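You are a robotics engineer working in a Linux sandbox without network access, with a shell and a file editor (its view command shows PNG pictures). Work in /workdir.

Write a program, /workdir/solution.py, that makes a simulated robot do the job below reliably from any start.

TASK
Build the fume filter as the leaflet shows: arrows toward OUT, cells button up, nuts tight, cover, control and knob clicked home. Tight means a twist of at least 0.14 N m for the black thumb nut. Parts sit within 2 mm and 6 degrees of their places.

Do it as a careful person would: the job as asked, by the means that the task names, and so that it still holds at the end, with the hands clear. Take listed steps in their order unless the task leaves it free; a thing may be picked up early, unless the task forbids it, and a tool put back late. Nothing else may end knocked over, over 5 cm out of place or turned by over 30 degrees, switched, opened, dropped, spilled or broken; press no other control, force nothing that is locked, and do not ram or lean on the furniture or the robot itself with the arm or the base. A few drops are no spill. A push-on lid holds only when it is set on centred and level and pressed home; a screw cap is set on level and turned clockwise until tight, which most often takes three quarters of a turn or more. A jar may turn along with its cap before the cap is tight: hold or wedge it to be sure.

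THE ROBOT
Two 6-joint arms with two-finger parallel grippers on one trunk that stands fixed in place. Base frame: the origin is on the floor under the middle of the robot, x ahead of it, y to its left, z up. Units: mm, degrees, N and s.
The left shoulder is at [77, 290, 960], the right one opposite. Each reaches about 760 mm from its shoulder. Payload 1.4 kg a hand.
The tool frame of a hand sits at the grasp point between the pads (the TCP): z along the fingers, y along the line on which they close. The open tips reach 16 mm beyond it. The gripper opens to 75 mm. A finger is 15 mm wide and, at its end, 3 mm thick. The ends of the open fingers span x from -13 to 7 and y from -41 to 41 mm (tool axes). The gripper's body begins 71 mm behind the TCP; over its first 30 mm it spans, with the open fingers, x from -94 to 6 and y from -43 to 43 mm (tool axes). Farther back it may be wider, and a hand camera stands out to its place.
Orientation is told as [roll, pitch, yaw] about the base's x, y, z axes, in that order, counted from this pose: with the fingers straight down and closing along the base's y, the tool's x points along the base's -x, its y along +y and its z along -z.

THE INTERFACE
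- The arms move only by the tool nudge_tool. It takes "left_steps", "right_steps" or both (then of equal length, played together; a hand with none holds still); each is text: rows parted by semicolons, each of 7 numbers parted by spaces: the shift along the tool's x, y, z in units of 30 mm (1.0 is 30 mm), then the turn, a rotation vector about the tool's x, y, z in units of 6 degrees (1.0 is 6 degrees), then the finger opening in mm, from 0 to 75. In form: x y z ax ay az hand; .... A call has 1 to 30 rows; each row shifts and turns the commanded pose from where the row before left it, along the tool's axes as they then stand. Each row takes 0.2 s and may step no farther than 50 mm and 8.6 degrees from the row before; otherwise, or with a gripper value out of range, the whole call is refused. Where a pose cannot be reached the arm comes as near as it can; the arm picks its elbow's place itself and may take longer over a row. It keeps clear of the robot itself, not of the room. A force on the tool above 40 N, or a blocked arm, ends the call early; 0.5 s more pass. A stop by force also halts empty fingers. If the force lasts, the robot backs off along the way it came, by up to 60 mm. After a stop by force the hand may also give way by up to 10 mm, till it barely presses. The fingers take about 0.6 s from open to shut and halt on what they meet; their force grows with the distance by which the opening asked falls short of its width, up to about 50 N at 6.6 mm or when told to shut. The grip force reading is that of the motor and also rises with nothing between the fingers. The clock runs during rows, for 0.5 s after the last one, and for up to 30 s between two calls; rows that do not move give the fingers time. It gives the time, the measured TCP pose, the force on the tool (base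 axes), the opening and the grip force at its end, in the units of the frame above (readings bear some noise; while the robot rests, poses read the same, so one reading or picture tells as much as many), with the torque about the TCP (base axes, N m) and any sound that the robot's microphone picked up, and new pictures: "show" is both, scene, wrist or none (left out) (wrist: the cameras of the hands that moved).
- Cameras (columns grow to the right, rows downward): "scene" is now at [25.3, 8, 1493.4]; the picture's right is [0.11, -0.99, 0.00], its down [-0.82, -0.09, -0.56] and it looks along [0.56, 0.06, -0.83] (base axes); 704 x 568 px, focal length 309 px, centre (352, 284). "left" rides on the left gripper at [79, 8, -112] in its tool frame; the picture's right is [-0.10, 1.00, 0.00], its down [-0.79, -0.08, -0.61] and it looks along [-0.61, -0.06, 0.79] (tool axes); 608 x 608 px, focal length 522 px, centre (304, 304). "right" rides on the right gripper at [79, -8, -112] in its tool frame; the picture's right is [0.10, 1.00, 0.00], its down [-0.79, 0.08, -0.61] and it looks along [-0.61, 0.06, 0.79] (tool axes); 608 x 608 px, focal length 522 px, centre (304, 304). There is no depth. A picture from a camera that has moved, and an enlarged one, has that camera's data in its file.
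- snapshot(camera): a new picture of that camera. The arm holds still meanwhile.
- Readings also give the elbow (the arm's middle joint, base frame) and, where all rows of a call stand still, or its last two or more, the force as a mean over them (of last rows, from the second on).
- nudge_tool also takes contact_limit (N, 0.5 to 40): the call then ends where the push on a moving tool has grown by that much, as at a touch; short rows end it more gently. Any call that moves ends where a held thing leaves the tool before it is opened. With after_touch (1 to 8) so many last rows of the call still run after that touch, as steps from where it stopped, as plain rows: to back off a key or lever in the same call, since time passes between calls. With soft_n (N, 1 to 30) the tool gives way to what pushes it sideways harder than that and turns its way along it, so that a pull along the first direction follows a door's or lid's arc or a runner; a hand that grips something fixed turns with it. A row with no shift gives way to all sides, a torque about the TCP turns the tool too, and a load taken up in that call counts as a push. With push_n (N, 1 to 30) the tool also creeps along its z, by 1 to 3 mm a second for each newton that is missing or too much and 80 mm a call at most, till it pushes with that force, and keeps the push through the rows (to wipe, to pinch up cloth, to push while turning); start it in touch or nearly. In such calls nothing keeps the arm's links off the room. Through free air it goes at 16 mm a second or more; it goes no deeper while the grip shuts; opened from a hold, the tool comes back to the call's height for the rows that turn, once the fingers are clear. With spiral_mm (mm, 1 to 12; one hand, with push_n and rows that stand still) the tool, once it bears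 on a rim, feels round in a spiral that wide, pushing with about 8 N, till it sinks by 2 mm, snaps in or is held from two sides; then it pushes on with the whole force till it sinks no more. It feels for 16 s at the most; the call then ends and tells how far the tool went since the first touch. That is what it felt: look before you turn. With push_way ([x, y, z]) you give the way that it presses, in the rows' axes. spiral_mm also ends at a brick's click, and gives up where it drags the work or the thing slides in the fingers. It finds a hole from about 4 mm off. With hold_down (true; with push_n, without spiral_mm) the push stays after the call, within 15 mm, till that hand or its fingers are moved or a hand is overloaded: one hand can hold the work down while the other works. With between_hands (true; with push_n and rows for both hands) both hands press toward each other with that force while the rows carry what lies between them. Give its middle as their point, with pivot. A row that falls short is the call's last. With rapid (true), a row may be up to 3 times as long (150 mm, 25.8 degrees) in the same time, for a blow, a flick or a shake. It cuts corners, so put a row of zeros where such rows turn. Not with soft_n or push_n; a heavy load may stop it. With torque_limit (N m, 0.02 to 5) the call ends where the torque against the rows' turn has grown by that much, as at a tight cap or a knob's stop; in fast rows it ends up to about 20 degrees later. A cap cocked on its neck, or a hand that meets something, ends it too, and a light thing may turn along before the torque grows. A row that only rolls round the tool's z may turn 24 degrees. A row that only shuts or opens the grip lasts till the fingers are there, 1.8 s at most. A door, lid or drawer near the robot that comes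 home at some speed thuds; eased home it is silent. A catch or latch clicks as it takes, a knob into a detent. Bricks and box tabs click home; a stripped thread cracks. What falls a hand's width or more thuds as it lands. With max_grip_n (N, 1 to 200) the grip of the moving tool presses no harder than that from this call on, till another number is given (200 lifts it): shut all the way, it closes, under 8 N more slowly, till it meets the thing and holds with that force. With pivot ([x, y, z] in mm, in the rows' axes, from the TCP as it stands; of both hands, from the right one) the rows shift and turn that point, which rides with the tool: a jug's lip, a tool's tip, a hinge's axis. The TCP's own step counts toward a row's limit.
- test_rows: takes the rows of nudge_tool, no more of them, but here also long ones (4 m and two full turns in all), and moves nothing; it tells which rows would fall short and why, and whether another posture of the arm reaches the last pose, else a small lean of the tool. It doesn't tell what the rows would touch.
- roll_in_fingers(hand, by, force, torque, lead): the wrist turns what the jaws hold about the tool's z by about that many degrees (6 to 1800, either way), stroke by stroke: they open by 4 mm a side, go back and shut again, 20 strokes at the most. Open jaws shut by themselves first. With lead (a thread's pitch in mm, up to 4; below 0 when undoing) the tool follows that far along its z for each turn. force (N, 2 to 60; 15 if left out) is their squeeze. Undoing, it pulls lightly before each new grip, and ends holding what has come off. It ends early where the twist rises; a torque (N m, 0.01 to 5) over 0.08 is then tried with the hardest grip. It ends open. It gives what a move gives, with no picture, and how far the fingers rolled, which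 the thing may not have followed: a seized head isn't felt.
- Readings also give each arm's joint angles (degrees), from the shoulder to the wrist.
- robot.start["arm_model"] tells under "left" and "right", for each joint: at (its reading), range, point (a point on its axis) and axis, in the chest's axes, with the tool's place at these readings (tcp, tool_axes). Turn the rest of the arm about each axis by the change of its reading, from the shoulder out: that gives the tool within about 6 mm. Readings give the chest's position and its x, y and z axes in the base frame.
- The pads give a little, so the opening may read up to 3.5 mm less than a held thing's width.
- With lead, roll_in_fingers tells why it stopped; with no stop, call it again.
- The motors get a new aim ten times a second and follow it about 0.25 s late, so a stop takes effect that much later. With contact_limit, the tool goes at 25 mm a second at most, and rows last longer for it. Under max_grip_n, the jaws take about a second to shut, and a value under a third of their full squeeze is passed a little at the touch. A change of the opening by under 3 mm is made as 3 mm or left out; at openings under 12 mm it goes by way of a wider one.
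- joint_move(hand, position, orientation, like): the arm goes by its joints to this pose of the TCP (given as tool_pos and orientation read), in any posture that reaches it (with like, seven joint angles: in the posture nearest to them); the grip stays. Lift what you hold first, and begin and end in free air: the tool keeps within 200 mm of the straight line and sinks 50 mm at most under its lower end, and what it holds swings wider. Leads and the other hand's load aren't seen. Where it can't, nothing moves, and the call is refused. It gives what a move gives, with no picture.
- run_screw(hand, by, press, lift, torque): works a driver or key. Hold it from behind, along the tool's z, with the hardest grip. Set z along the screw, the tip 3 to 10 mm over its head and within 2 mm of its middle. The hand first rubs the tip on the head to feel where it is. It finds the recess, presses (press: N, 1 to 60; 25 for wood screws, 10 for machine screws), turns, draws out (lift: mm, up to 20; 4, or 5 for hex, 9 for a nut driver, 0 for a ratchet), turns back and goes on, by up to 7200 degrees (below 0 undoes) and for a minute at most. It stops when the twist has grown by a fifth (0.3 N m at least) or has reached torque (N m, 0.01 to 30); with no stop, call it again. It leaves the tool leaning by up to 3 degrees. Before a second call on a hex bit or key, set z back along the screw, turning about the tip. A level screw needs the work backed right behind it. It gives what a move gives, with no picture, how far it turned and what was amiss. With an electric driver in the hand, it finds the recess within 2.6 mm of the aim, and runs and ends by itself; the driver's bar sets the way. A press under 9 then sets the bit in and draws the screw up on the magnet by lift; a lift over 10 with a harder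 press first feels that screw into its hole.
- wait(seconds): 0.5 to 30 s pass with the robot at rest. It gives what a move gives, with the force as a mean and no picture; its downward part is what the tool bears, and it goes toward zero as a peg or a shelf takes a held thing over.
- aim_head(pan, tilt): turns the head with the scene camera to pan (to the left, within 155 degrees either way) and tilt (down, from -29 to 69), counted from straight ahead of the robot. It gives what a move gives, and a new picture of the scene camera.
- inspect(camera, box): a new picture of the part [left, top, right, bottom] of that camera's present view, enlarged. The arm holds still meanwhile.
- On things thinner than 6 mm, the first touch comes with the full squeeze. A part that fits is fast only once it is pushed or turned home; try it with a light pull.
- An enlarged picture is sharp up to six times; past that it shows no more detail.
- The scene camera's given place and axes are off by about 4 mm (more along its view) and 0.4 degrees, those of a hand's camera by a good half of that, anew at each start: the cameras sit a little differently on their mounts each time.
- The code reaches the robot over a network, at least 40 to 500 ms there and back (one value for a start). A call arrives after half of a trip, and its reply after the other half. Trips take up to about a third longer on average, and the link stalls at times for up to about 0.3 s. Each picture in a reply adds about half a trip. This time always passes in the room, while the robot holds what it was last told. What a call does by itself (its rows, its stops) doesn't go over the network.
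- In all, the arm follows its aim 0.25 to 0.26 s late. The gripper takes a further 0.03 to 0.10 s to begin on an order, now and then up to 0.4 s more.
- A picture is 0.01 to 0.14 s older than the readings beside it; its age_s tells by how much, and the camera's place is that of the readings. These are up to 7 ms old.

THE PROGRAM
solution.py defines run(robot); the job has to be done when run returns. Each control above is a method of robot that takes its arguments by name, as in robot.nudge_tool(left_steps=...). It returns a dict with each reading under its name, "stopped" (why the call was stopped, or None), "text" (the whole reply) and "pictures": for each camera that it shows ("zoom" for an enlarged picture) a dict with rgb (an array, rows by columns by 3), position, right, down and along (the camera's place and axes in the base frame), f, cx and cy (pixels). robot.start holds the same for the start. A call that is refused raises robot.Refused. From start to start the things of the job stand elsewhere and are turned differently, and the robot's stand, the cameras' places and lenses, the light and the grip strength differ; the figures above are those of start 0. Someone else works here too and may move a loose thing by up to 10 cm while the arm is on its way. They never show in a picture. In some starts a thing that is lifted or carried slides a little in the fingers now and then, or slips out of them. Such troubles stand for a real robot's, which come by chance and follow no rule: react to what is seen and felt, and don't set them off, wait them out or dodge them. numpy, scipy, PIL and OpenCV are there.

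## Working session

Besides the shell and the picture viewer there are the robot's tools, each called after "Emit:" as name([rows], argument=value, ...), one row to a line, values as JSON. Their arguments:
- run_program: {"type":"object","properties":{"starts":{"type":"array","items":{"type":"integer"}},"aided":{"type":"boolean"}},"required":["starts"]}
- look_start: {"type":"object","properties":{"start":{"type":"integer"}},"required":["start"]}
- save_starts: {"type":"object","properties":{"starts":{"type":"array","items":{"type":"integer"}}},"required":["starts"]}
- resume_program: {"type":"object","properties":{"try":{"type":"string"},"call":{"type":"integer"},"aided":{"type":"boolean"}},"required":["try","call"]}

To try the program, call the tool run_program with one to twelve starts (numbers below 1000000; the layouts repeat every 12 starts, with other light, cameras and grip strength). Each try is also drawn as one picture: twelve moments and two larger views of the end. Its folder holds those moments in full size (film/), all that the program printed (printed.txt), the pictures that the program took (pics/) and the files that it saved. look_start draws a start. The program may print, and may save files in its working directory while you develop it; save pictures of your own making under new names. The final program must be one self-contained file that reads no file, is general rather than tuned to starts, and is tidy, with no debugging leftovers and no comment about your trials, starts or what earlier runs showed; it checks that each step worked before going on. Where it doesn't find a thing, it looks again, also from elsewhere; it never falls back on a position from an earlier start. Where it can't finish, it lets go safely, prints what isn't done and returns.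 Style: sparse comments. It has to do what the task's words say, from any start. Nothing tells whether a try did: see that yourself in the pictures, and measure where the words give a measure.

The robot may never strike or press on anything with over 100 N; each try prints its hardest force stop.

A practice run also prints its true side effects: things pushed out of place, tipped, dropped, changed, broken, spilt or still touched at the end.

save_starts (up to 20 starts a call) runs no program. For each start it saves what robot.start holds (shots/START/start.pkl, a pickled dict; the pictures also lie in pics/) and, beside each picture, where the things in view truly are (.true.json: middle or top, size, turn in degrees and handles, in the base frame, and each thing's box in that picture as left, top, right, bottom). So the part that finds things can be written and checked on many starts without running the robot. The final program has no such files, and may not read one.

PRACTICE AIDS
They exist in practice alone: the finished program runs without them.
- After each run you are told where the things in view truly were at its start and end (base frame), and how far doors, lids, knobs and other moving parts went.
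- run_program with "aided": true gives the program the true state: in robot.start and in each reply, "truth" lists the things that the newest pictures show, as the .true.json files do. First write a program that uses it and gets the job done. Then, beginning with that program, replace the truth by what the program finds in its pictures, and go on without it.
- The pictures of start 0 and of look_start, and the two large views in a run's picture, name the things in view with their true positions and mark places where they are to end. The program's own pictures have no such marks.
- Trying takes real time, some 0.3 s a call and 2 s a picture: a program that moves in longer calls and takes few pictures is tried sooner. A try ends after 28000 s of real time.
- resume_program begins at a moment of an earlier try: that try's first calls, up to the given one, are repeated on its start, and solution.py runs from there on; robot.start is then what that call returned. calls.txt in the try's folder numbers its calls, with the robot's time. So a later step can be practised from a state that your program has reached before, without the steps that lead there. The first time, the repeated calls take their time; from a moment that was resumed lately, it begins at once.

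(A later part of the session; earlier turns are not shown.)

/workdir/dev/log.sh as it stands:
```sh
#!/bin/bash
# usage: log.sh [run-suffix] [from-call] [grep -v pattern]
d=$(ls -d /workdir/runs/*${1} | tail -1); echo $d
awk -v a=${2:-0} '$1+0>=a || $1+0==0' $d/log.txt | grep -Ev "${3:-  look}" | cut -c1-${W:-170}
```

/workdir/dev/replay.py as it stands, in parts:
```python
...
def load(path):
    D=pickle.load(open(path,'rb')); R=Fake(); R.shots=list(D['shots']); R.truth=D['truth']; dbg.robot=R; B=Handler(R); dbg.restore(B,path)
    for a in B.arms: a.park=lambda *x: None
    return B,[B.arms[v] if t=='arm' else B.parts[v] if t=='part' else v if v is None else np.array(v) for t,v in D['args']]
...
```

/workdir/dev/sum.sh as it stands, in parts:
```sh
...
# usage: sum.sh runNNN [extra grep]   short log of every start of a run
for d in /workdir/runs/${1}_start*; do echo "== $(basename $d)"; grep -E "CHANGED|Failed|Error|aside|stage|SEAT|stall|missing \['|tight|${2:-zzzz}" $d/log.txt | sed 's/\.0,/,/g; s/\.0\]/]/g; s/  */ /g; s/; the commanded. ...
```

```bash
cd /workdir && W=150 dev/log.sh 034_start3 631 "  look|MARK|settle|landed|take|gap" | sed 's/; the commanded.*//' | head -32;  W=150 dev/log.sh 034_start1 843 "  look|MARK|settle|landed|take|gap|press" | head -24
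```

```text
/workdir/runs/034_start3
 664  1274    stall [0.5 0.8 4.  0.2 0.4 0.1] [-0.3  2.6  1.1 -2.4 -0.5 -0.5] [-1.69, 0.29, 8.29]
 665  1291    > nudge_tool the right tool went since the first touch: [0.2, 0.0, -0.4]
 666  1292    seek [0.8 0.6 4.4 0.6 1.5 0.7] [0. 0. 0. 0. 0. 0.] None
 668  1295    down [0.6 0.9 3.9 0.6 1.5 0.7] [-0.   1.4  0.6 -1.9 -0.  -0. ] [-1.17, -0.06, 5.01]
 669  1297    press 5 [-0.6  1.7  3.6  0.6  1.6  0.9] [-0.2  2.2  1.3 -0.4 -1.4  0. ] [0.29, 1.05, 8.3]
 670  1299    press 10 [-0.9  1.2  2.7  0.6  1.7  0.8] [ 0.1  3.6  2.2 -0.6 -2.6 -0.1] [-0.16, 0.78, 13.03]
 671  1301    press 15 [-3.7  0.9 -4.4  0.8  2.3  0.8] [-0.   4.4  2.4  0.1 -3.2 -0.1] [-0.52, 0.6, 16.38]
 674  1303    seen [-0.5  0.2 -0.7 -1.4 -0.4  0.8] [ 0.2 -0.1  0.5 -0.3 -0.2  0.3] [-0.01, 1.12, 3.49]
 674  1303    sits 0.69 [-0.  -0.   0.   0.5 -0.1  0. ]
 693  1339    stall [ 0.2  0.3  3.9 -0.1  0.1  0.2] [-0.2  2.6  1.  -2.4 -0.5 -0.1] [-0.58, 1.24, 8.92]
 694  1356    > nudge_tool the right tool went since the first touch: [0.1, 0.1, -0.6]
 695  1357    seek [0.3 1.  4.4 0.7 0.8 0.2] [0. 0. 0. 0. 0. 0.] None
 697  1360    down [0.3 1.1 3.9 0.7 0.8 0.2] [ 0.   1.4  0.6 -1.9 -0.   0. ] [-0.57, 0.11, 5.27]
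 698  1362    press 5 [-0.4  1.   3.4  0.8  1.   0.2] [ 0.   2.2  1.2 -0.2 -1.   0. ] [0.3, 1.39, 7.93]
 699  1364    press 10 [-1.1  0.6  2.5  0.7  1.2  0.2] [ 0.   3.6  2.3 -0.5 -2.1 -0. ] [-1.37, 0.13, 12.41]
 700  1365    press 15 [-1.3  0.6  1.5  0.7  1.2  0.2] [-0.   5.   2.9 -0.5 -3.  -0.1] [-0.61, 0.43, 18.32]
 701  1367    press 20 [-2.8 -0.3  0.3  0.5  1.4  0.2] [-0.1  6.3  3.5 -0.9 -3.7 -0.2] [-0.58, 0.78, 23.82]
 702  1369    press 25 [-4.8 -1.5 -2.9  0.3  1.7  0.3] [-0.   7.4  4.1 -1.1 -4.4 -0.2] [-0.41, 0.5, 28.29]
 705  1371    seen [ 0.4  0.2  4.6 -0.3 -0.9  0.3] [ 0.1  0.4  0.6 -0.3 -0.2  0.1] [-0.2, 0.7, 4.87]
 705  1371    sits 0.70 [-0.3 -0.   4.5  0.3 -0.2  0.3]
 719  1398    stall [-0.4  0.7  3.7 -0.3 -0.2  0.2] [-0.4  2.6  1.  -2.4 -0.6 -0.4] [-1.44, 0.08, 8.39]
 720  1402    > nudge_tool the right tool went since the first touch: [-0.7, 0.1, -5.0] | stopped in row 1 (right hand): it sank and bears again, or i
 721  1403    seek [-1.2  1.1  0.1 -0.  -0.5  0.3] [0. 0. 0. 0. 0. 0.] None
 721  1403    down [-1.2  1.1  0.1 -0.  -0.5  0.3] [0. 0. 0. 0. 0. 0.] None
 722  1404    press 5 [-1.9  1.3 -0.8 -0.  -0.4  0.4] [-0.   2.1  1.3 -0.2 -1.1  0. ] [0.78, 0.46, 6.66]
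 723  1406    press 10 [-2.7  1.2 -2.1  0.1 -0.3  0.4] [-0.   3.7  2.  -0.1 -1.9 -0.1] [0.97, 1.0, 13.87]
 724  1408    press 15 [-2.8  1.  -2.6  0.1 -0.3  0.4] [ 0.   5.   2.9 -0.5 -2.8 -0.1] [0.39, 0.34, 18.38]
 725  1410    press 20 [-4.3 -0.7 -4.3 -0.2 -0.   0.5] [ 0.   6.2  3.5 -0.8 -3.5 -0. ] [0.15, 0.54, 23.42]
 726  1412    press 25 [-5.5 -0.8 -5.7 -0.2 -0.1  0.5] [-0.1  7.7  4.  -0.9 -4.2 -0.3] [0.83, 0.9, 28.62]
 729  1414    seen [ 0.  -0.2  0.3 -0.6 -1.6  0.2] [ 0.1  0.2  0.8 -0.4 -0.2  0.2] [-0.21, 0.49, 4.76]
 729  1414    sits 0.72 [0.1 0.  0.3 0.3 0.3 0.1]
/workdir/runs/034_start1
 892  1477    down [-0.8  0.9  0.5 -0.1  0.1 -0.1] [-0.3  1.5  0.7 -0.9 -0.5 -0.9] [0.17, 0.02, 2.03]
 896  1480    seen [ 0.9 -1.5 -1.3  1.5  0.7  0.1] [ 0.1 -0.4  0.6 -0.3 -0.4  0.1] [-3.88, -2.46, -0.97]
 896  1480    sits 0.82 [-0.1  0.2 -3.9 -0.1 -0.1 -0. ]
 922  1512    down [ 0.1 -1.2 -2.2 -0.4 -0.4  0.1] [-0.2  1.9  0.6 -1.1 -0.8 -0.5] [0.07, 0.43, 4.36]
 926  1515    seen [ 1.  -1.7 -1.6 -0.   0.   0.3] [ 0.1 -0.3  0.5 -0.4 -0.5  0. ] [-2.04, -1.03, -0.32]
 926  1515    sits 0.80 [-0.1  0.2 -4.4 -0.1 -0.2 -0. ]
 950  1544    down [-0.2  0.1  0.6  0.3  0.2 -0.1] [-0.1  1.3  0.8 -0.8 -0.4 -0.6] [-0.43, -0.11, 1.73]
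 954  1547    seen [ 1.  -1.9 -1.6  1.5  0.8  0.2] [ 0.1 -0.4  0.7 -0.3 -0.4  0. ] [2.0, 1.77, 1.68]
 954  1547    sits 0.79 [-0.   0.2 -4.7 -0.1 -0.1 -0. ]
 954  1547 CHANGED the thumb nut does not go in
 974  1577   base? 0 0.67 [ 4.9 -4.7 -1.  -0.   0.1  1.5]
 974  1577 survey level 737.97 missing [] real 1489
 974  1577 fetch thumb nut [ 423.7 -214.2  744.5] right 1.74 22.07 0.00
 991  1606    down [-1.2 -0.3 -1.8 -0.5 -0.1  0.2] [-0.1  1.7  0.7 -1.1 -0.8 -0.6] [-0.75, -0.43, 3.62]
 995  1609    seen [ 1.  -1.9 -0.9  1.2  0.5  0.4] [ 0.1 -0.4  0.7 -0.5 -0.4  0.1] [-2.82, -1.84, -1.53]
 995  1609    sits 0.73 [-0.   0.2 -3.8 -0.  -0.  -0. ]
1019  1640    down [-0.3  0.3 -0.5 -0.2 -0.3  0.1] [-0.2  1.6  0.2 -0.3 -0.6 -0.6] [0.19, 0.43, 1.83]
1023  1643    seen [ 0.9 -1.5 -0.6  1.5  0.5 -0.1] [ 0.  -0.4  0.6 -0.4 -0.3  0.1] [-0.66, -0.26, 0.52]
1023  1643    sits 0.86 [-0.1  0.2 -2.5 -0.2  0.1 -0. ]
1055  1683    down [-0.1 -0.3  0.4 -0.1 -0.   0.1] [-0.3  1.6  0.2 -0.4 -0.8 -0.5] [-0.16, 0.08, 1.88]
1059  1686    seen [ 1.1 -1.9 -1.   1.9  0.8 -0.2] [ 0.  -0.4  0.6 -0.3 -0.3  0. ] [1.24, 0.47, 0.87]
1059  1686    sits 0.76 [-0.   0.1 -3.5 -0.3  0.1 -0. ]
1059  1686 CHANGED the thumb nut does not go in
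```

```bash
cd /workdir && for s in 0 1 3; do grep -h heard runs/034_start$s/log.txt | awk '{printf "%s:%s ", $1, $NF}'; echo; done; grep -E "wring|stop " runs/034_start0/log.txt | awk '($1>3400 && $1<3495)||($1>5650 && $1<5720)' | awk '{printf "%s %s %s|", $1,$4,$5} END{print ""}'; grep -E "^ *(89[56]|111[0-3]) " runs/034_start1/log.txt | cut -c1-260; python -c "
import cv2,numpy as np
ims=[cv2.imread('runs/034_start1/l_%04d.jpg'%k) for k in (895,896,1113)]
cv2.imwrite('/tmp/m.jpg',np.hstack([cv2.resize(i,(560,560)) for i in ims]))"
```

```text
911:snap 953:snap 5747:one 
649:snap 709:snap 
621:snap 796:snap 
3402 88.60 0.10|3407 85.60 0.10|3412 82.60 0.10|3417 79.60 0.15|3422 76.60 0.16|3427 73.60 0.18|3432 70.60 0.21|3437 67.60 0.26|3442 64.60 0.26|3447 61.60 0.26|3455 stopped in|3460 91.47 0|3465 88.47 0.18|3470 85.47 0.30|3475 82.47 0.30|3480 79.47 0.32|3485 76.47 0.34|5656 stopped in|5661 90.40 0|5666 87.40 0.14|5671 84.40 0.17|5676 81.40 0.20|5681 78.40 0.24|5686 75.40 0.24|5691 72.40 0.26|5696 69.40 0.29|5701 66.40 0.30|5706 63.40 0.33|5711 60.40 0.37|
 895  1480   look r [ 0.  -0.  -0.4 -0.  -0.   0. ] base:0.76 hood:0.61 cell:0.97 damp:0.84 spee:0.59 thum:0.86
 896  1480   look r [-0.   0.1 -0.4  0.2  0.  -0. ] thum:0.89
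 896  1480    seen [ 0.9 -1.5 -1.3  1.5  0.7  0.1] [ 0.1 -0.4  0.6 -0.3 -0.4  0.1] [-3.88, -2.46, -0.97]
 896  1480    sits 0.82 [-0.1  0.2 -3.9 -0.1 -0.1 -0. ]
1113  1767   look r [ 0.  -0.1 -0.8 -0.   0.1  0. ] base:0.77 hood:0.71 cell:0.94 spee:0.61 thum:0.89
1113  1767    sits 0.84 [ 0.1  0.1 -2.2 -0.1 -0.2  0. ]
1113  1767 SEAT thumb nut [ 0.  52.  80.6] [ 0.1  0.1 -2.2 -0.1 -0.2  0. ] true [ 0.1 51.4 81. ] yaw 64.00 tilt 0 [814.0, 827.0] real 1714
1113  1767 CHANGED the thumb nut is not home
```

View /tmp/m.jpg

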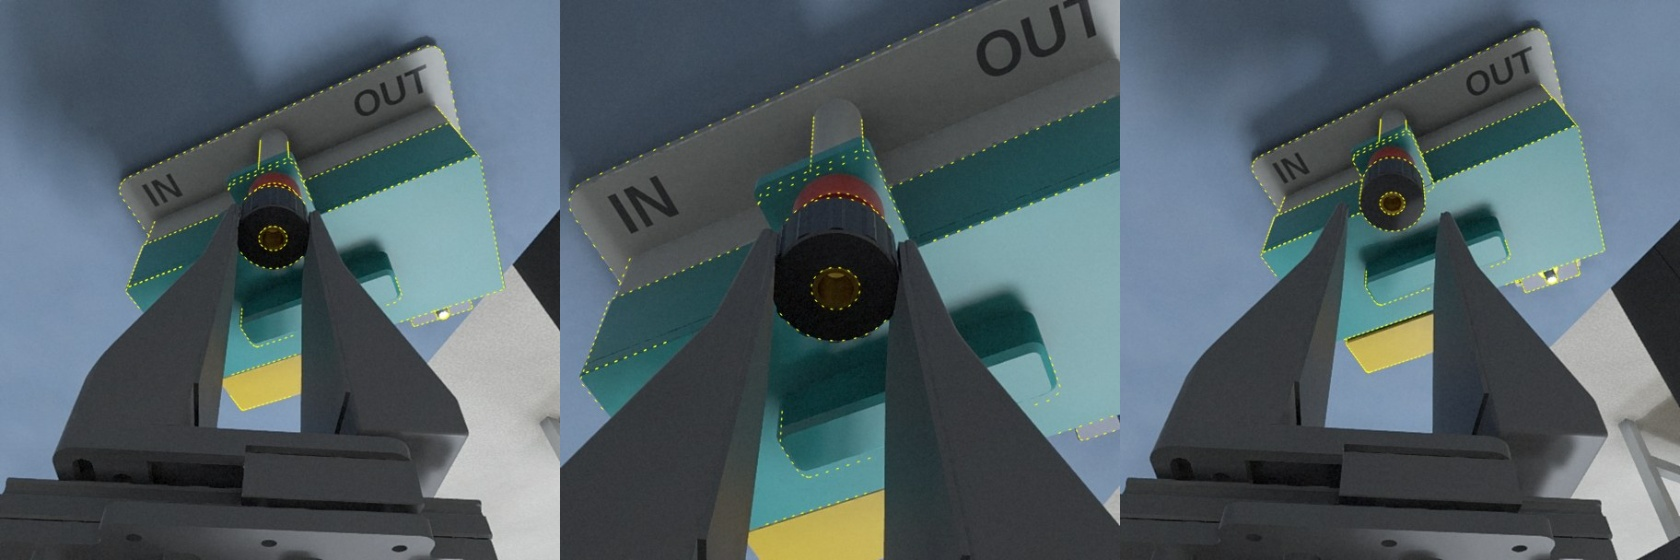

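```bash
cd /workdir && grep -h "5747" runs/034_start0/log.txt | cut -c1-200; W=220 dev/log.sh 034_start3 729 "MARK|take|gap" | sed 's/; the commanded.*//' | awk '$1<=799' | head -30; python - <<'E'
import pickle
C=pickle.load(open('/workdir/runs/034_start3/calls.pkl','rb'))
for i in list(range(724,740))+list(range(790,799)):
    n,k,r=C[i-1]
    if 'right_tool_pos' in r: print(i,n,r['right_tool_pos'],r.get('right_mean force'),r.get('heard'),[(t['centre'],t['tilt']) for t in r.get('truth',[]) if t['name'] in('filter base','speed control')])
E
```

```text
5747  7469    > nudge_tool the right tool went since the first touch: [-1.0, -0.5, -7.8] | heard: snap | stopped in row 1 (right hand): it sank and bears again, or is held from two sides; the commande
/workdir/runs/034_start3
 729  1414   look r [ 0.  0. -0.  0.  0. -0.] spee:0.75
 729  1414    seen [ 0.  -0.2  0.3 -0.6 -1.6  0.2] [ 0.1  0.2  0.8 -0.4 -0.2  0.2] [-0.21, 0.49, 4.76]
 729  1414    sits 0.72 [0.1 0.  0.3 0.3 0.3 0.1]
 729  1414 CHANGED the speed control does not go in
 733  1430   settle [-0.9 -0.6 -0.4] 0.18 [-0.3 -0.1  0.3 -0.2 -0.4 -0.2] [  1.  41.  98.  36.  88. -11.]
 749  1452   base? 0 0.73 [ 1.4 -1.5 -0.1  0.1 -0.   0.1]
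 749  1452 survey level 735.32 missing [] real 1221
 749  1452 fetch speed control [ 439.6 -290.7  745.3] right 2.40 30.00 0.00
 752  1459   look r [ 0.8 -1.4  0.3  0.1  0.2 -0.1] knob:0.90 spee:0.76 thum:0.88[-0.1  1.7  0.   0.  -0.   1. ] thum:0.87 damp:0.89
 753  1464   settle [ 0.5 -0.2 -0.1] 0.22 [ 0.1 -0.1  0.1 -0.2  0.3  0. ] [  3.  43.  90.  47.  90. -10.]
 754  1464   look r [-0.6  0.8 -0.2  0.1  0.1  0. ] knob:0.90[ 1.6 -1.3 -0.   0.   0.   0.3] spee:0.78 thum:0.90 damp:0.89
 754  1464  landed [-0.7  2.3  0.1 -0.1 -0.1  0.2] 1.34
 757  1472   settle [0.2 0.6 0. ] 0.29 [ 0.1  0.4 -0.6  0.6  0.   0.1] [  3.  44.  89.  48.  90. -10.]
 758  1472   look r [-0.   0.1  0.   0.   0.1  0. ] knob:0.95 spee:0.78 thum:0.90 damp:0.89
 758  1472  landed [0.6 0.8 0.1 0.  0.4 0.1] 0.43
 766  1490   look r [ 0.5 -0.7 -0.1  0.3  0.1 -0. ] base:0.49[-1.6  2.1  0.  -0.  -0.  -0.1] cell:0.82 plea:0.70 dust:0.68 carb:0.70 carb:0.77 spee:0.80 fan:0.64 gril:0.66
 767  1495   settle [-1.6 -0.1 -0.5] 1.76 [ 0.   0.1 -0.1  0.3 -0.3  0.1] [ 46.  39.  99.  43.  89. -87.]
 770  1503   settle [-0.7  0.4 -0.6] 0.89 [ 0.1 -0.   0.2 -0.2 -0.   0.2] [ 46.  39.  99.  42.  90. -87.]
 771  1503   look r [-0.3  0.6  0.1 -0.1 -0.1  0. ] base:0.60[ 1.2 -1.9 -0.   0.   0.  -0.3] cell:0.66 plea:0.79 carb:0.84 carb:0.86 spee:0.64 fan:0.60 gril:0.68
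 772  1503   look r [-0.   0.  -0.1 -0.  -0.  -0. ] spee:0.72
 772  1503  landed [-1.9  2.5 -0.8 -0.3  0.1  0. ] 3.37
 775  1513   settle [-0.3 -0.6 -1. ] 0.73 [-0.   0.1  0.1 -0.1  0.  -0. ] [ 45.  39.  99.  42.  89. -87.]
 776  1513   look r [-0.   0.1 -0.3 -0.   0.   0. ] base:0.62 cell:0.71 plea:0.80 carb:0.87 carb:0.88 spee:0.75 fan:0.58 gril:0.71
 777  1513   look r [ 0.   0.  -0.1 -0.  -0.  -0. ] spee:0.71
 777  1513  landed [ 1.2 -1.5  0.3 -0.2 -0.8  0.2] 2.48
 780  1523   settle [ 0.9  0.2 -0.7] 0.98 [-0.1  0.3 -0.4  0.2 -0.  -0.1] [ 45.  39.  98.  43.  88. -88.]
 781  1523   look r [ 0. -0.  0. -0.  0. -0.] base:0.63 cell:0.84 plea:0.80 carb:0.84 carb:0.87 spee:0.68 fan:0.60 gril:0.76
 782  1523   look r [ 0.  0. -0.  0.  0. -0.] spee:0.75
 782  1523  landed [ 1.3 -0.4 -0.7 -0.1  0.4 -0. ] 1.35
724 nudge_tool [361.5, -48.3, 768.8] [0.39, 0.34, 18.38] None [([430.0, -46.0, 780.0], 0)]
725 nudge_tool [360.1, -49.9, 767.1] [0.15, 0.54, 23.42] None [([430.0, -46.0, 780.0], 0)]
726 nudge_tool [358.8, -50.0, 765.7] [0.83, 0.9, 28.62] None [([430.0, -46.0, 780.0], 0)]
727 nudge_tool [362.5, -47.5, 771.1] [-0.21, 0.49, 4.76] None [([430.0, -46.0, 780.0], 0)]
730 nudge_tool [362.8, -49.9, 866.2] [-0.19, -0.15, -2.77] None [([430.0, -46.0, 780.0], 0)]
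731 joint_move [362.8, -49.8, 865.8] None None [([430.0, -46.0, 780.0], 0)]
732 nudge_tool [431.5, -296.0, 859.6] [4.13, 0.28, 0.35] None [([430.0, -46.0, 780.0], 0)]
733 nudge_tool [439.1, -292.1, 771.8] [0.0, 0.42, 1.87] None [([430.0, -46.0, 780.0], 0)]
734 nudge_tool [439.3, -291.9, 763.2] [0.16, 0.01, 1.96] None [([430.0, -46.0, 780.0], 0)]
735 nudge_tool [439.1, -292.2, 761.9] [-0.63, 0.14, 6.4] None [([430.0, -46.0, 780.0], 0)]
736 nudge_tool [439.1, -292.3, 761.4] [-1.78, 0.28, 11.6] None [([430.0, -46.0, 780.0], 0)]
737 nudge_tool [439.5, -292.2, 762.9] [-0.32, 0.52, 1.83] None [([430.0, -46.0, 780.0], 0)]
738 nudge_tool [439.5, -291.8, 763.0] [0.19, 0.15, 0.12] None [([430.0, -46.0, 780.0], 0)]
739 nudge_tool [439.5, -291.8, 763.0] [0.22, 0.16, 0.06] None [([430.0, -46.0, 780.0], 0)]
790 nudge_tool [362.4, -49.8, 769.4] [0.23, 1.67, 12.7] None [([430.0, -46.0, 780.0], 0)]
791 nudge_tool [362.4, -49.6, 768.2] [0.17, 0.56, 17.99] None [([430.0, -46.0, 780.0], 0)]
792 nudge_tool [361.3, -50.5, 766.7] [-0.52, 0.62, 23.63] None [([430.0, -46.0, 780.0], 0)]
793 nudge_tool [364.1, -49.4, 770.6] [0.79, 2.27, 3.74] None [([430.0, -46.0, 780.0], 0)]
796 nudge_tool [353.8, -57.2, 852.9] [-0.03, 0.2, -7.07] snap [([419.0, -52.0, 855.0], 5)]
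797 joint_move [349.7, -55.7, 851.4] None None [([415.0, -51.0, 854.0], 6)]
798 nudge_tool [360.3, -58.9, 854.1] [-0.75, 0.41, -7.11] None [([425.0, -54.0, 857.0], 4)]
```

```bash
cd /workdir; ls; wc -l src/*
```

```text
dev
pics
runs
shots
solution.py
src
start0
  202 src/a_geo.py
   98 src/b_parts.py
  128 src/c_see.py
  137 src/d_find.py
  353 src/e_arm.py
  200 src/f_bench.py
  176 src/g_plan.py
  324 src/h_job.py
 1618 total
```

```bash
cd /workdir; cat src/a_geo.py src/b_parts.py
```

```text
"""Builds the fume filter: finds the parts by colour and outline, brings the base within
reach, and sets each part in by the hand cameras, checking every step."""
import itertools
from types import SimpleNamespace

import cv2
import numpy as np
from scipy.linalg import block_diag
from scipy.spatial import ConvexHull
from scipy.spatial.transform import Rotation

DEG = np.pi / 180
UP = np.array([0.0, 0.0, 1.0])
norm = np.linalg.norm


class Changed(Exception):
    """Things are not where they were thought to be."""


class Failed(Exception):
    """The job cannot be finished."""


# ---------------------------------------------------------------- frames

def frame(R=None, p=(0, 0, 0)):
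    T = np.eye(4)
    if R is not None:
        T[:3, :3] = R
    T[:3, 3] = p
    return T


def shift(x, y, z):
    return frame(p=(x, y, z))


def turn(axis, degrees):
    i, j = (axis + 1) % 3, (axis + 2) % 3
    T = np.eye(4)
    T[i, i] = T[j, j] = np.cos(degrees * DEG)
    T[j, i] = np.sin(degrees * DEG)
    T[i, j] = -T[j, i]
    return T


def inv(T):
    return frame(T[:3, :3].T, -T[:3, :3].T @ T[:3, 3])


def apply(T, P):
    return np.asarray(P, float) @ T[:3, :3].T + T[:3, 3]


def moved(T, x):
    """T shifted by x[:3] and turned about its own origin by x[3:] (degrees, outer axes)."""
    return frame(cv2.Rodrigues(np.asarray(x[3:], float) * DEG)[0] @ T[:3, :3], T[:3, 3] + x[:3])


def offset(A, B):
    """The x with moved(A, x) == B."""
    return np.r_[B[:3, 3] - A[:3, 3], Rotation.from_matrix(B[:3, :3] @ A[:3, :3].T).as_rotvec() / DEG]


def raised(T, h):
    return shift(0, 0, h) @ T


def levelled(T):
    """T turned by the least that makes one of its axes upright."""
    k = abs(T[2, :3]).argmax()
    up = T[:3, k] * np.sign(T[2, k])
    axis = np.cross(up, UP)
    return moved(T, np.r_[0, 0, 0, axis * angle(up, UP) / (norm(axis) + 1e-12)])


def angle(a, b):
    return np.arccos(np.clip(a @ b / (norm(a) * norm(b)), -1, 1)) / DEG


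def bearing(v):
    return np.arctan2(v[1], v[0]) / DEG


def wrap(a, period=360):
    return (a + period / 2) % period - period / 2


# ---------------------------------------------------------------- shapes

class Solid:
    """A convex piece. Its edge samples are rows of point, tangent, two face normals, sharpness."""

    def __init__(self, points, crease=0.5, step=2.5):
        hull = ConvexHull(points)
        eq = hull.equations
        self.corners = hull.points[hull.vertices]
        self.planes = np.unique(eq.round(5), axis=0)
        self.mid = (self.corners.min(0) + self.corners.max(0)) / 2
        self.radius = norm(self.corners - self.mid, axis=1).max()
        rows = [np.zeros((0, 13))]
        for i, k in itertools.product(range(len(eq)), range(3)):
            j = hull.neighbors[i, k]
            fold = eq[i, :3] @ eq[j, :3]
            if j > i and fold < 0.9999:
                a, b = hull.points[np.delete(hull.simplices[i], k)]
                if norm(b - a) > 1.45 or fold < 0.95 and norm(b - a) > 0.5:
                    rows.append(stroke(a, b, eq[i, :3], eq[j, :3], fold < crease, step))
        self.edges = np.vstack(rows)


def stroke(a, b, n1=UP, n2=UP, sharp=True, step=2.5):
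    a, b = np.array(a, float), np.array(b, float)
    n = max(1, round(norm(b - a) / step))
    rest = np.r_[(b - a) / norm(b - a), n1, n2, sharp]
    return np.c_[a + np.outer((np.arange(n) + 0.5) / n, b - a), np.tile(rest, (n, 1))]


def outline(points):
    return np.vstack([stroke(a, b) for a, b in zip(points, np.roll(points, 1, 0))])


def circle(r, z, x=0, y=0, n=32):
    a = np.arange(n) * 2 * np.pi / n
    return np.c_[x + 1.003 * r * np.cos(a), y + 1.003 * r * np.sin(a), np.full(n, z)]


def rect(w, d, z, x=0, y=0, r=0):
    arc = np.linspace(0, 90, 4 if r > 2 else 2 if r else 1)
    return np.array([(x + sx * (w / 2 - r) + r * np.cos((a + 90 * k) * DEG),
                      y + sy * (d / 2 - r) + r * np.sin((a + 90 * k) * DEG), z)
                     for k, (sx, sy) in enumerate(((1, 1), (-1, 1), (-1, -1), (1, -1))) for a in arc])


def block(w, d, z0, z1, x=0, y=0, top=0, foot=0, r=0, **kw):
    levels = ((z0, foot), (z0 + foot, 0), (z1 - top, 0), (z1, top))
    return Solid(np.vstack([rect(w - 2 * c, d - 2 * c, z, x, y, max(r - c, 0)) for z, c in levels]), **kw)


def drum(r, z0, z1, x=0, y=0, top=0, foot=0, n=32, **kw):
    levels = ((z0, foot), (z0 + foot, 0), (z1 - top, 0), (z1, top))
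    return Solid(np.vstack([circle(r - c, z, x, y, n) for z, c in levels]), **kw)


class Shape:
    def __init__(self, solids, marks=()):
        self.solids = solids
        self.edges = np.vstack([s.edges for s in solids] + list(marks))
        self.corners = np.vstack([s.corners for s in solids])
        self.low, self.high = self.corners.min(0), self.corners.max(0)
        self.mid = (self.low + self.high) / 2
        self.radius = norm(self.corners - self.mid, axis=1).max()

    def hides(self, eye, P, grow):
        """Which of the points P lie behind the shape, swollen by grow, as seen from eye."""
        d = P - eye
        length = norm(d, axis=1)
        out = np.zeros(len(P), bool)

        def passing(piece, among):
            c = piece.mid - eye
            t = np.clip(d[among] @ c / length[among], 0, length[among])
            return among[c @ c - 2 * t * (d[among] @ c) / length[among] + t * t < (piece.radius + abs(grow)) ** 2]

        near = passing(self, np.arange(len(P)))
        for s in self.solids if len(near) else ():
            k = passing(s, near)
            rate = d[k] @ s.planes[:, :3].T
            t = (grow - s.planes[:, :3] @ eye - s.planes[:, 3]) / np.where(abs(rate) < 1e-9, 1e-9, rate)
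            enter = np.where(rate <= -1e-9, t, 0).max(1)
            leave = np.where(rate > -1e-9, t, 1).min(1)
            out[k] |= enter < np.minimum(leave, 1)
        return out

    def distance(self, P, within=25.0):
        """A lower bound of each point's distance from the shape, cut off at within."""
        out = np.full(len(P), within)
        near = np.flatnonzero(((P > self.low - within) & (P < self.high + within)).all(1))
        for s in self.solids if len(near) else ():
            out[near] = np.minimum(out[near], (P[near] @ s.planes[:, :3].T + s.planes[:, 3]).max(1))
        return out


class Node:
    """A frame that rides on its parent: a hand, a finger, a camera or a part."""

    def __init__(self, T, parent=None, shape=None, grow=-0.2):
        self.T, self.parent, self.shape, self.grow = T, parent, shape, grow

    @property
    def world(self):
        return self.T if self.parent is None else self.parent.world @ self.T

    def chain(self):
        return [self] + (self.parent.chain() if self.parent else [])

    def attach(self, parent):
        self.T = self.world if parent is None else inv(parent.world) @ self.world
        self.parent = parent


# ---------------------------------------------------------------- the kit

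CHANNEL, POST, FLOOR, NUT_HOME = 10, 42, 6, 75.2
RIBS = (-66.3, -52.5, -36.7, -8.9, 9.9, 28.7, 52.5, 66.3)
SLOTS = [(a + b) / 2 for a, b in zip(RIBS, RIBS[1:])]
HOLDER, SOCKET = (-42, -47), (44, -46)


def base_shape():
    solids = [block(150, 126, 2, FLOOR, top=0.5, foot=0.3, r=6, step=4),
              block(56.1, 28.1, 5, 21, *HOLDER, top=0.3, r=1.4),
              block(35.4, 29.6, 5, 12.2, *SOCKET, top=0.8)]
    marks = [outline(rect(31, 24.9, 12.2, *SOCKET))]
    for s in (1, -1):
        solids += [block(135.5, 4.4, 5, 27, 0, CHANNEL + s * 27.7, top=1.1, step=4),
                   drum(6, 5, 56.6, 0, CHANNEL + s * POST, top=0.6, n=20),
                   drum(3, 55, 80, 0, CHANNEL + s * POST, top=1.2, n=12)]
        solids += [block(2.8, 6.7, 5, 26, x, CHANNEL + s * 24.65, top=1.0, step=5) for x in RIBS]
        marks.append(outline(circle(9.3, 21, HOLDER[0] + 13 * s, HOLDER[1])))
    return Shape(solids, marks)


def panel_shape(t, corner=1.0):
    face = rect(50, 50, 0, r=corner)
    return Shape([Solid([(x, y, z) for x in (-t / 2, t / 2) for y, z, _ in face], crease=0.75)])


def hood_shape():
    solids = [block(136, 60, 6.5, 9.5, top=0.4), block(60, 14, 8, 23.5, top=1.5, r=2)]
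    for s in (1, -1):
        solids += [block(136, 3, -23.5, 6.5, 0, s * 28.5), block(24, 25, 6.5, 9.5, 0, s * 41.5, r=1.5)]
    return Shape(solids, [outline(circle(3.5, 9.5, 0, s * POST, 16)) for s in (1, -1)])


class Kind:
    """axes: which of x, y, z it may be turned half round and stay the same."""

    def __init__(self, name, shape, colour, axes='', is_round=False, squeeze=20, bite=11, handle=None):
        self.name, self.shape, self.colour, self.is_round = name, shape, colour, is_round
        self.squeeze, self.bite = squeeze, bite
        self.twins = [np.eye(4)] + [turn('xyz'.index(a), 180) for a in axes]
        self.size = shape.high - shape.low
        self.handle = np.array(handle or (shape.mid, self.size / 2), float)


BASE = Kind('base', base_shape(), 'grey', '', False, 50, 16, ((0, CHANNEL - POST, 42), (6, 6, 14.6)))
GRILLE = Kind('grille', panel_shape(10), 'slate', 'xyz')
DUST = Kind('dust filter', panel_shape(12), 'green', 'xyz')
PLEATED = Kind('pleated filter', panel_shape(24), 'blue')
CARBON = Kind('carbon cartridge', panel_shape(15), 'orange', 'xyz')
FAN = Kind('fan', panel_shape(20, 1.8), 'black')
CELL = Kind('cell', Shape([drum(9, -17, 17, top=0.6, foot=0.6)], [outline(circle(7.6, 17, n=24))]),
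            'purple', '', True, 25, 13)
COVER = Kind('cell cover', Shape([block(53, 27, -12, 12, top=1, r=1.6)]), 'yellow', 'z', squeeze=30)
CONTROL = Kind('speed control', Shape([block(30, 24, -10, 10, top=0.8, foot=0.5, r=0.8),
                                       drum(5, 9, 11, n=16), drum(3, 10, 20, top=1, n=12)]),
               'navy', 'z', squeeze=30, bite=9, handle=((0, 0, 0), (15, 12, 10)))
HOOD = Kind('hood', hood_shape(), 'teal', 'z', squeeze=45, handle=((0, 0, 16.5), (30, 7, 7)))
RING = Kind('damper ring', Shape([drum(9, -4, 4, top=0.5, foot=0.5)]), 'red', 'x', True, 12, 6)
NUT = Kind('thumb nut', Shape([drum(11, -6.5, 6.5, top=0.4, foot=0.4)], [outline(circle(4.2, 6.5, n=16))]),
           'black', 'x', True, bite=9)
KNOB = Kind('knob', Shape([drum(10.1, -7, 7, top=1.1, foot=0.3)]), 'orange', '', True, 30, 9)
PLINTH = Shape([block(150, 126, 0, 80, r=6, step=4)])
PANELS = (GRILLE, DUST, PLEATED, CARBON, FAN)


class Step:
    """Heights over the seat. entry: where the part meets its guide. grip: from where it has to be pressed.
    drop: from where it may be let go."""

    def __init__(self, kind, place, entry, grip=0, drop=0, lean=22, clicks=False):
        self.kind, self.seat, self.entry = kind, shift(*place), entry
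        self.grip, self.drop, self.lean, self.clicks = grip, drop, lean, clicks


STEPS = [Step(kind, (SLOTS[slot], CHANNEL, FLOOR + 25), 20, drop=14, lean=32)
         for kind, slot in ((GRILLE, 0), (GRILLE, 6), (DUST, 1), (PLEATED, 2), (CARBON, 3), (CARBON, 4), (FAN, 5))]
STEPS += [Step(CELL, (HOLDER[0] + x, HOLDER[1], FLOOR + 17), 15) for x in (13, -13)]
STEPS += [Step(COVER, (*HOLDER, 33), 19, 2, clicks=True),
          Step(CONTROL, (*SOCKET, FLOOR + 10), 6.2, 1.5, clicks=True),
          Step(HOOD, (0, CHANNEL, 50.1), 29.5, lean=38)]
STEPS += [Step(RING, (0, CHANNEL + y, 65), 19) for y in (POST, -POST)]
STEPS += [Step(NUT, (0, CHANNEL + y, 80.6), 5.9, lean=5) for y in (POST, -POST)]
STEPS += [Step(KNOB, (*SOCKET, 34), 9, 4, clicks=True)]


class Part(Node):
    def __init__(self, kind, T):
        super().__init__(T, None, kind.shape)
        self.kind, self.seat, self.vouched = kind, None, False


def resting(kind, R, x, y, table):
    """The pose of a part that lies on the table, turned by R."""
    T = frame(R[:3, :3], (x, y, table))
    return T if kind is BASE else raised(T, table - apply(T, kind.shape.corners)[:, 2].min())
```

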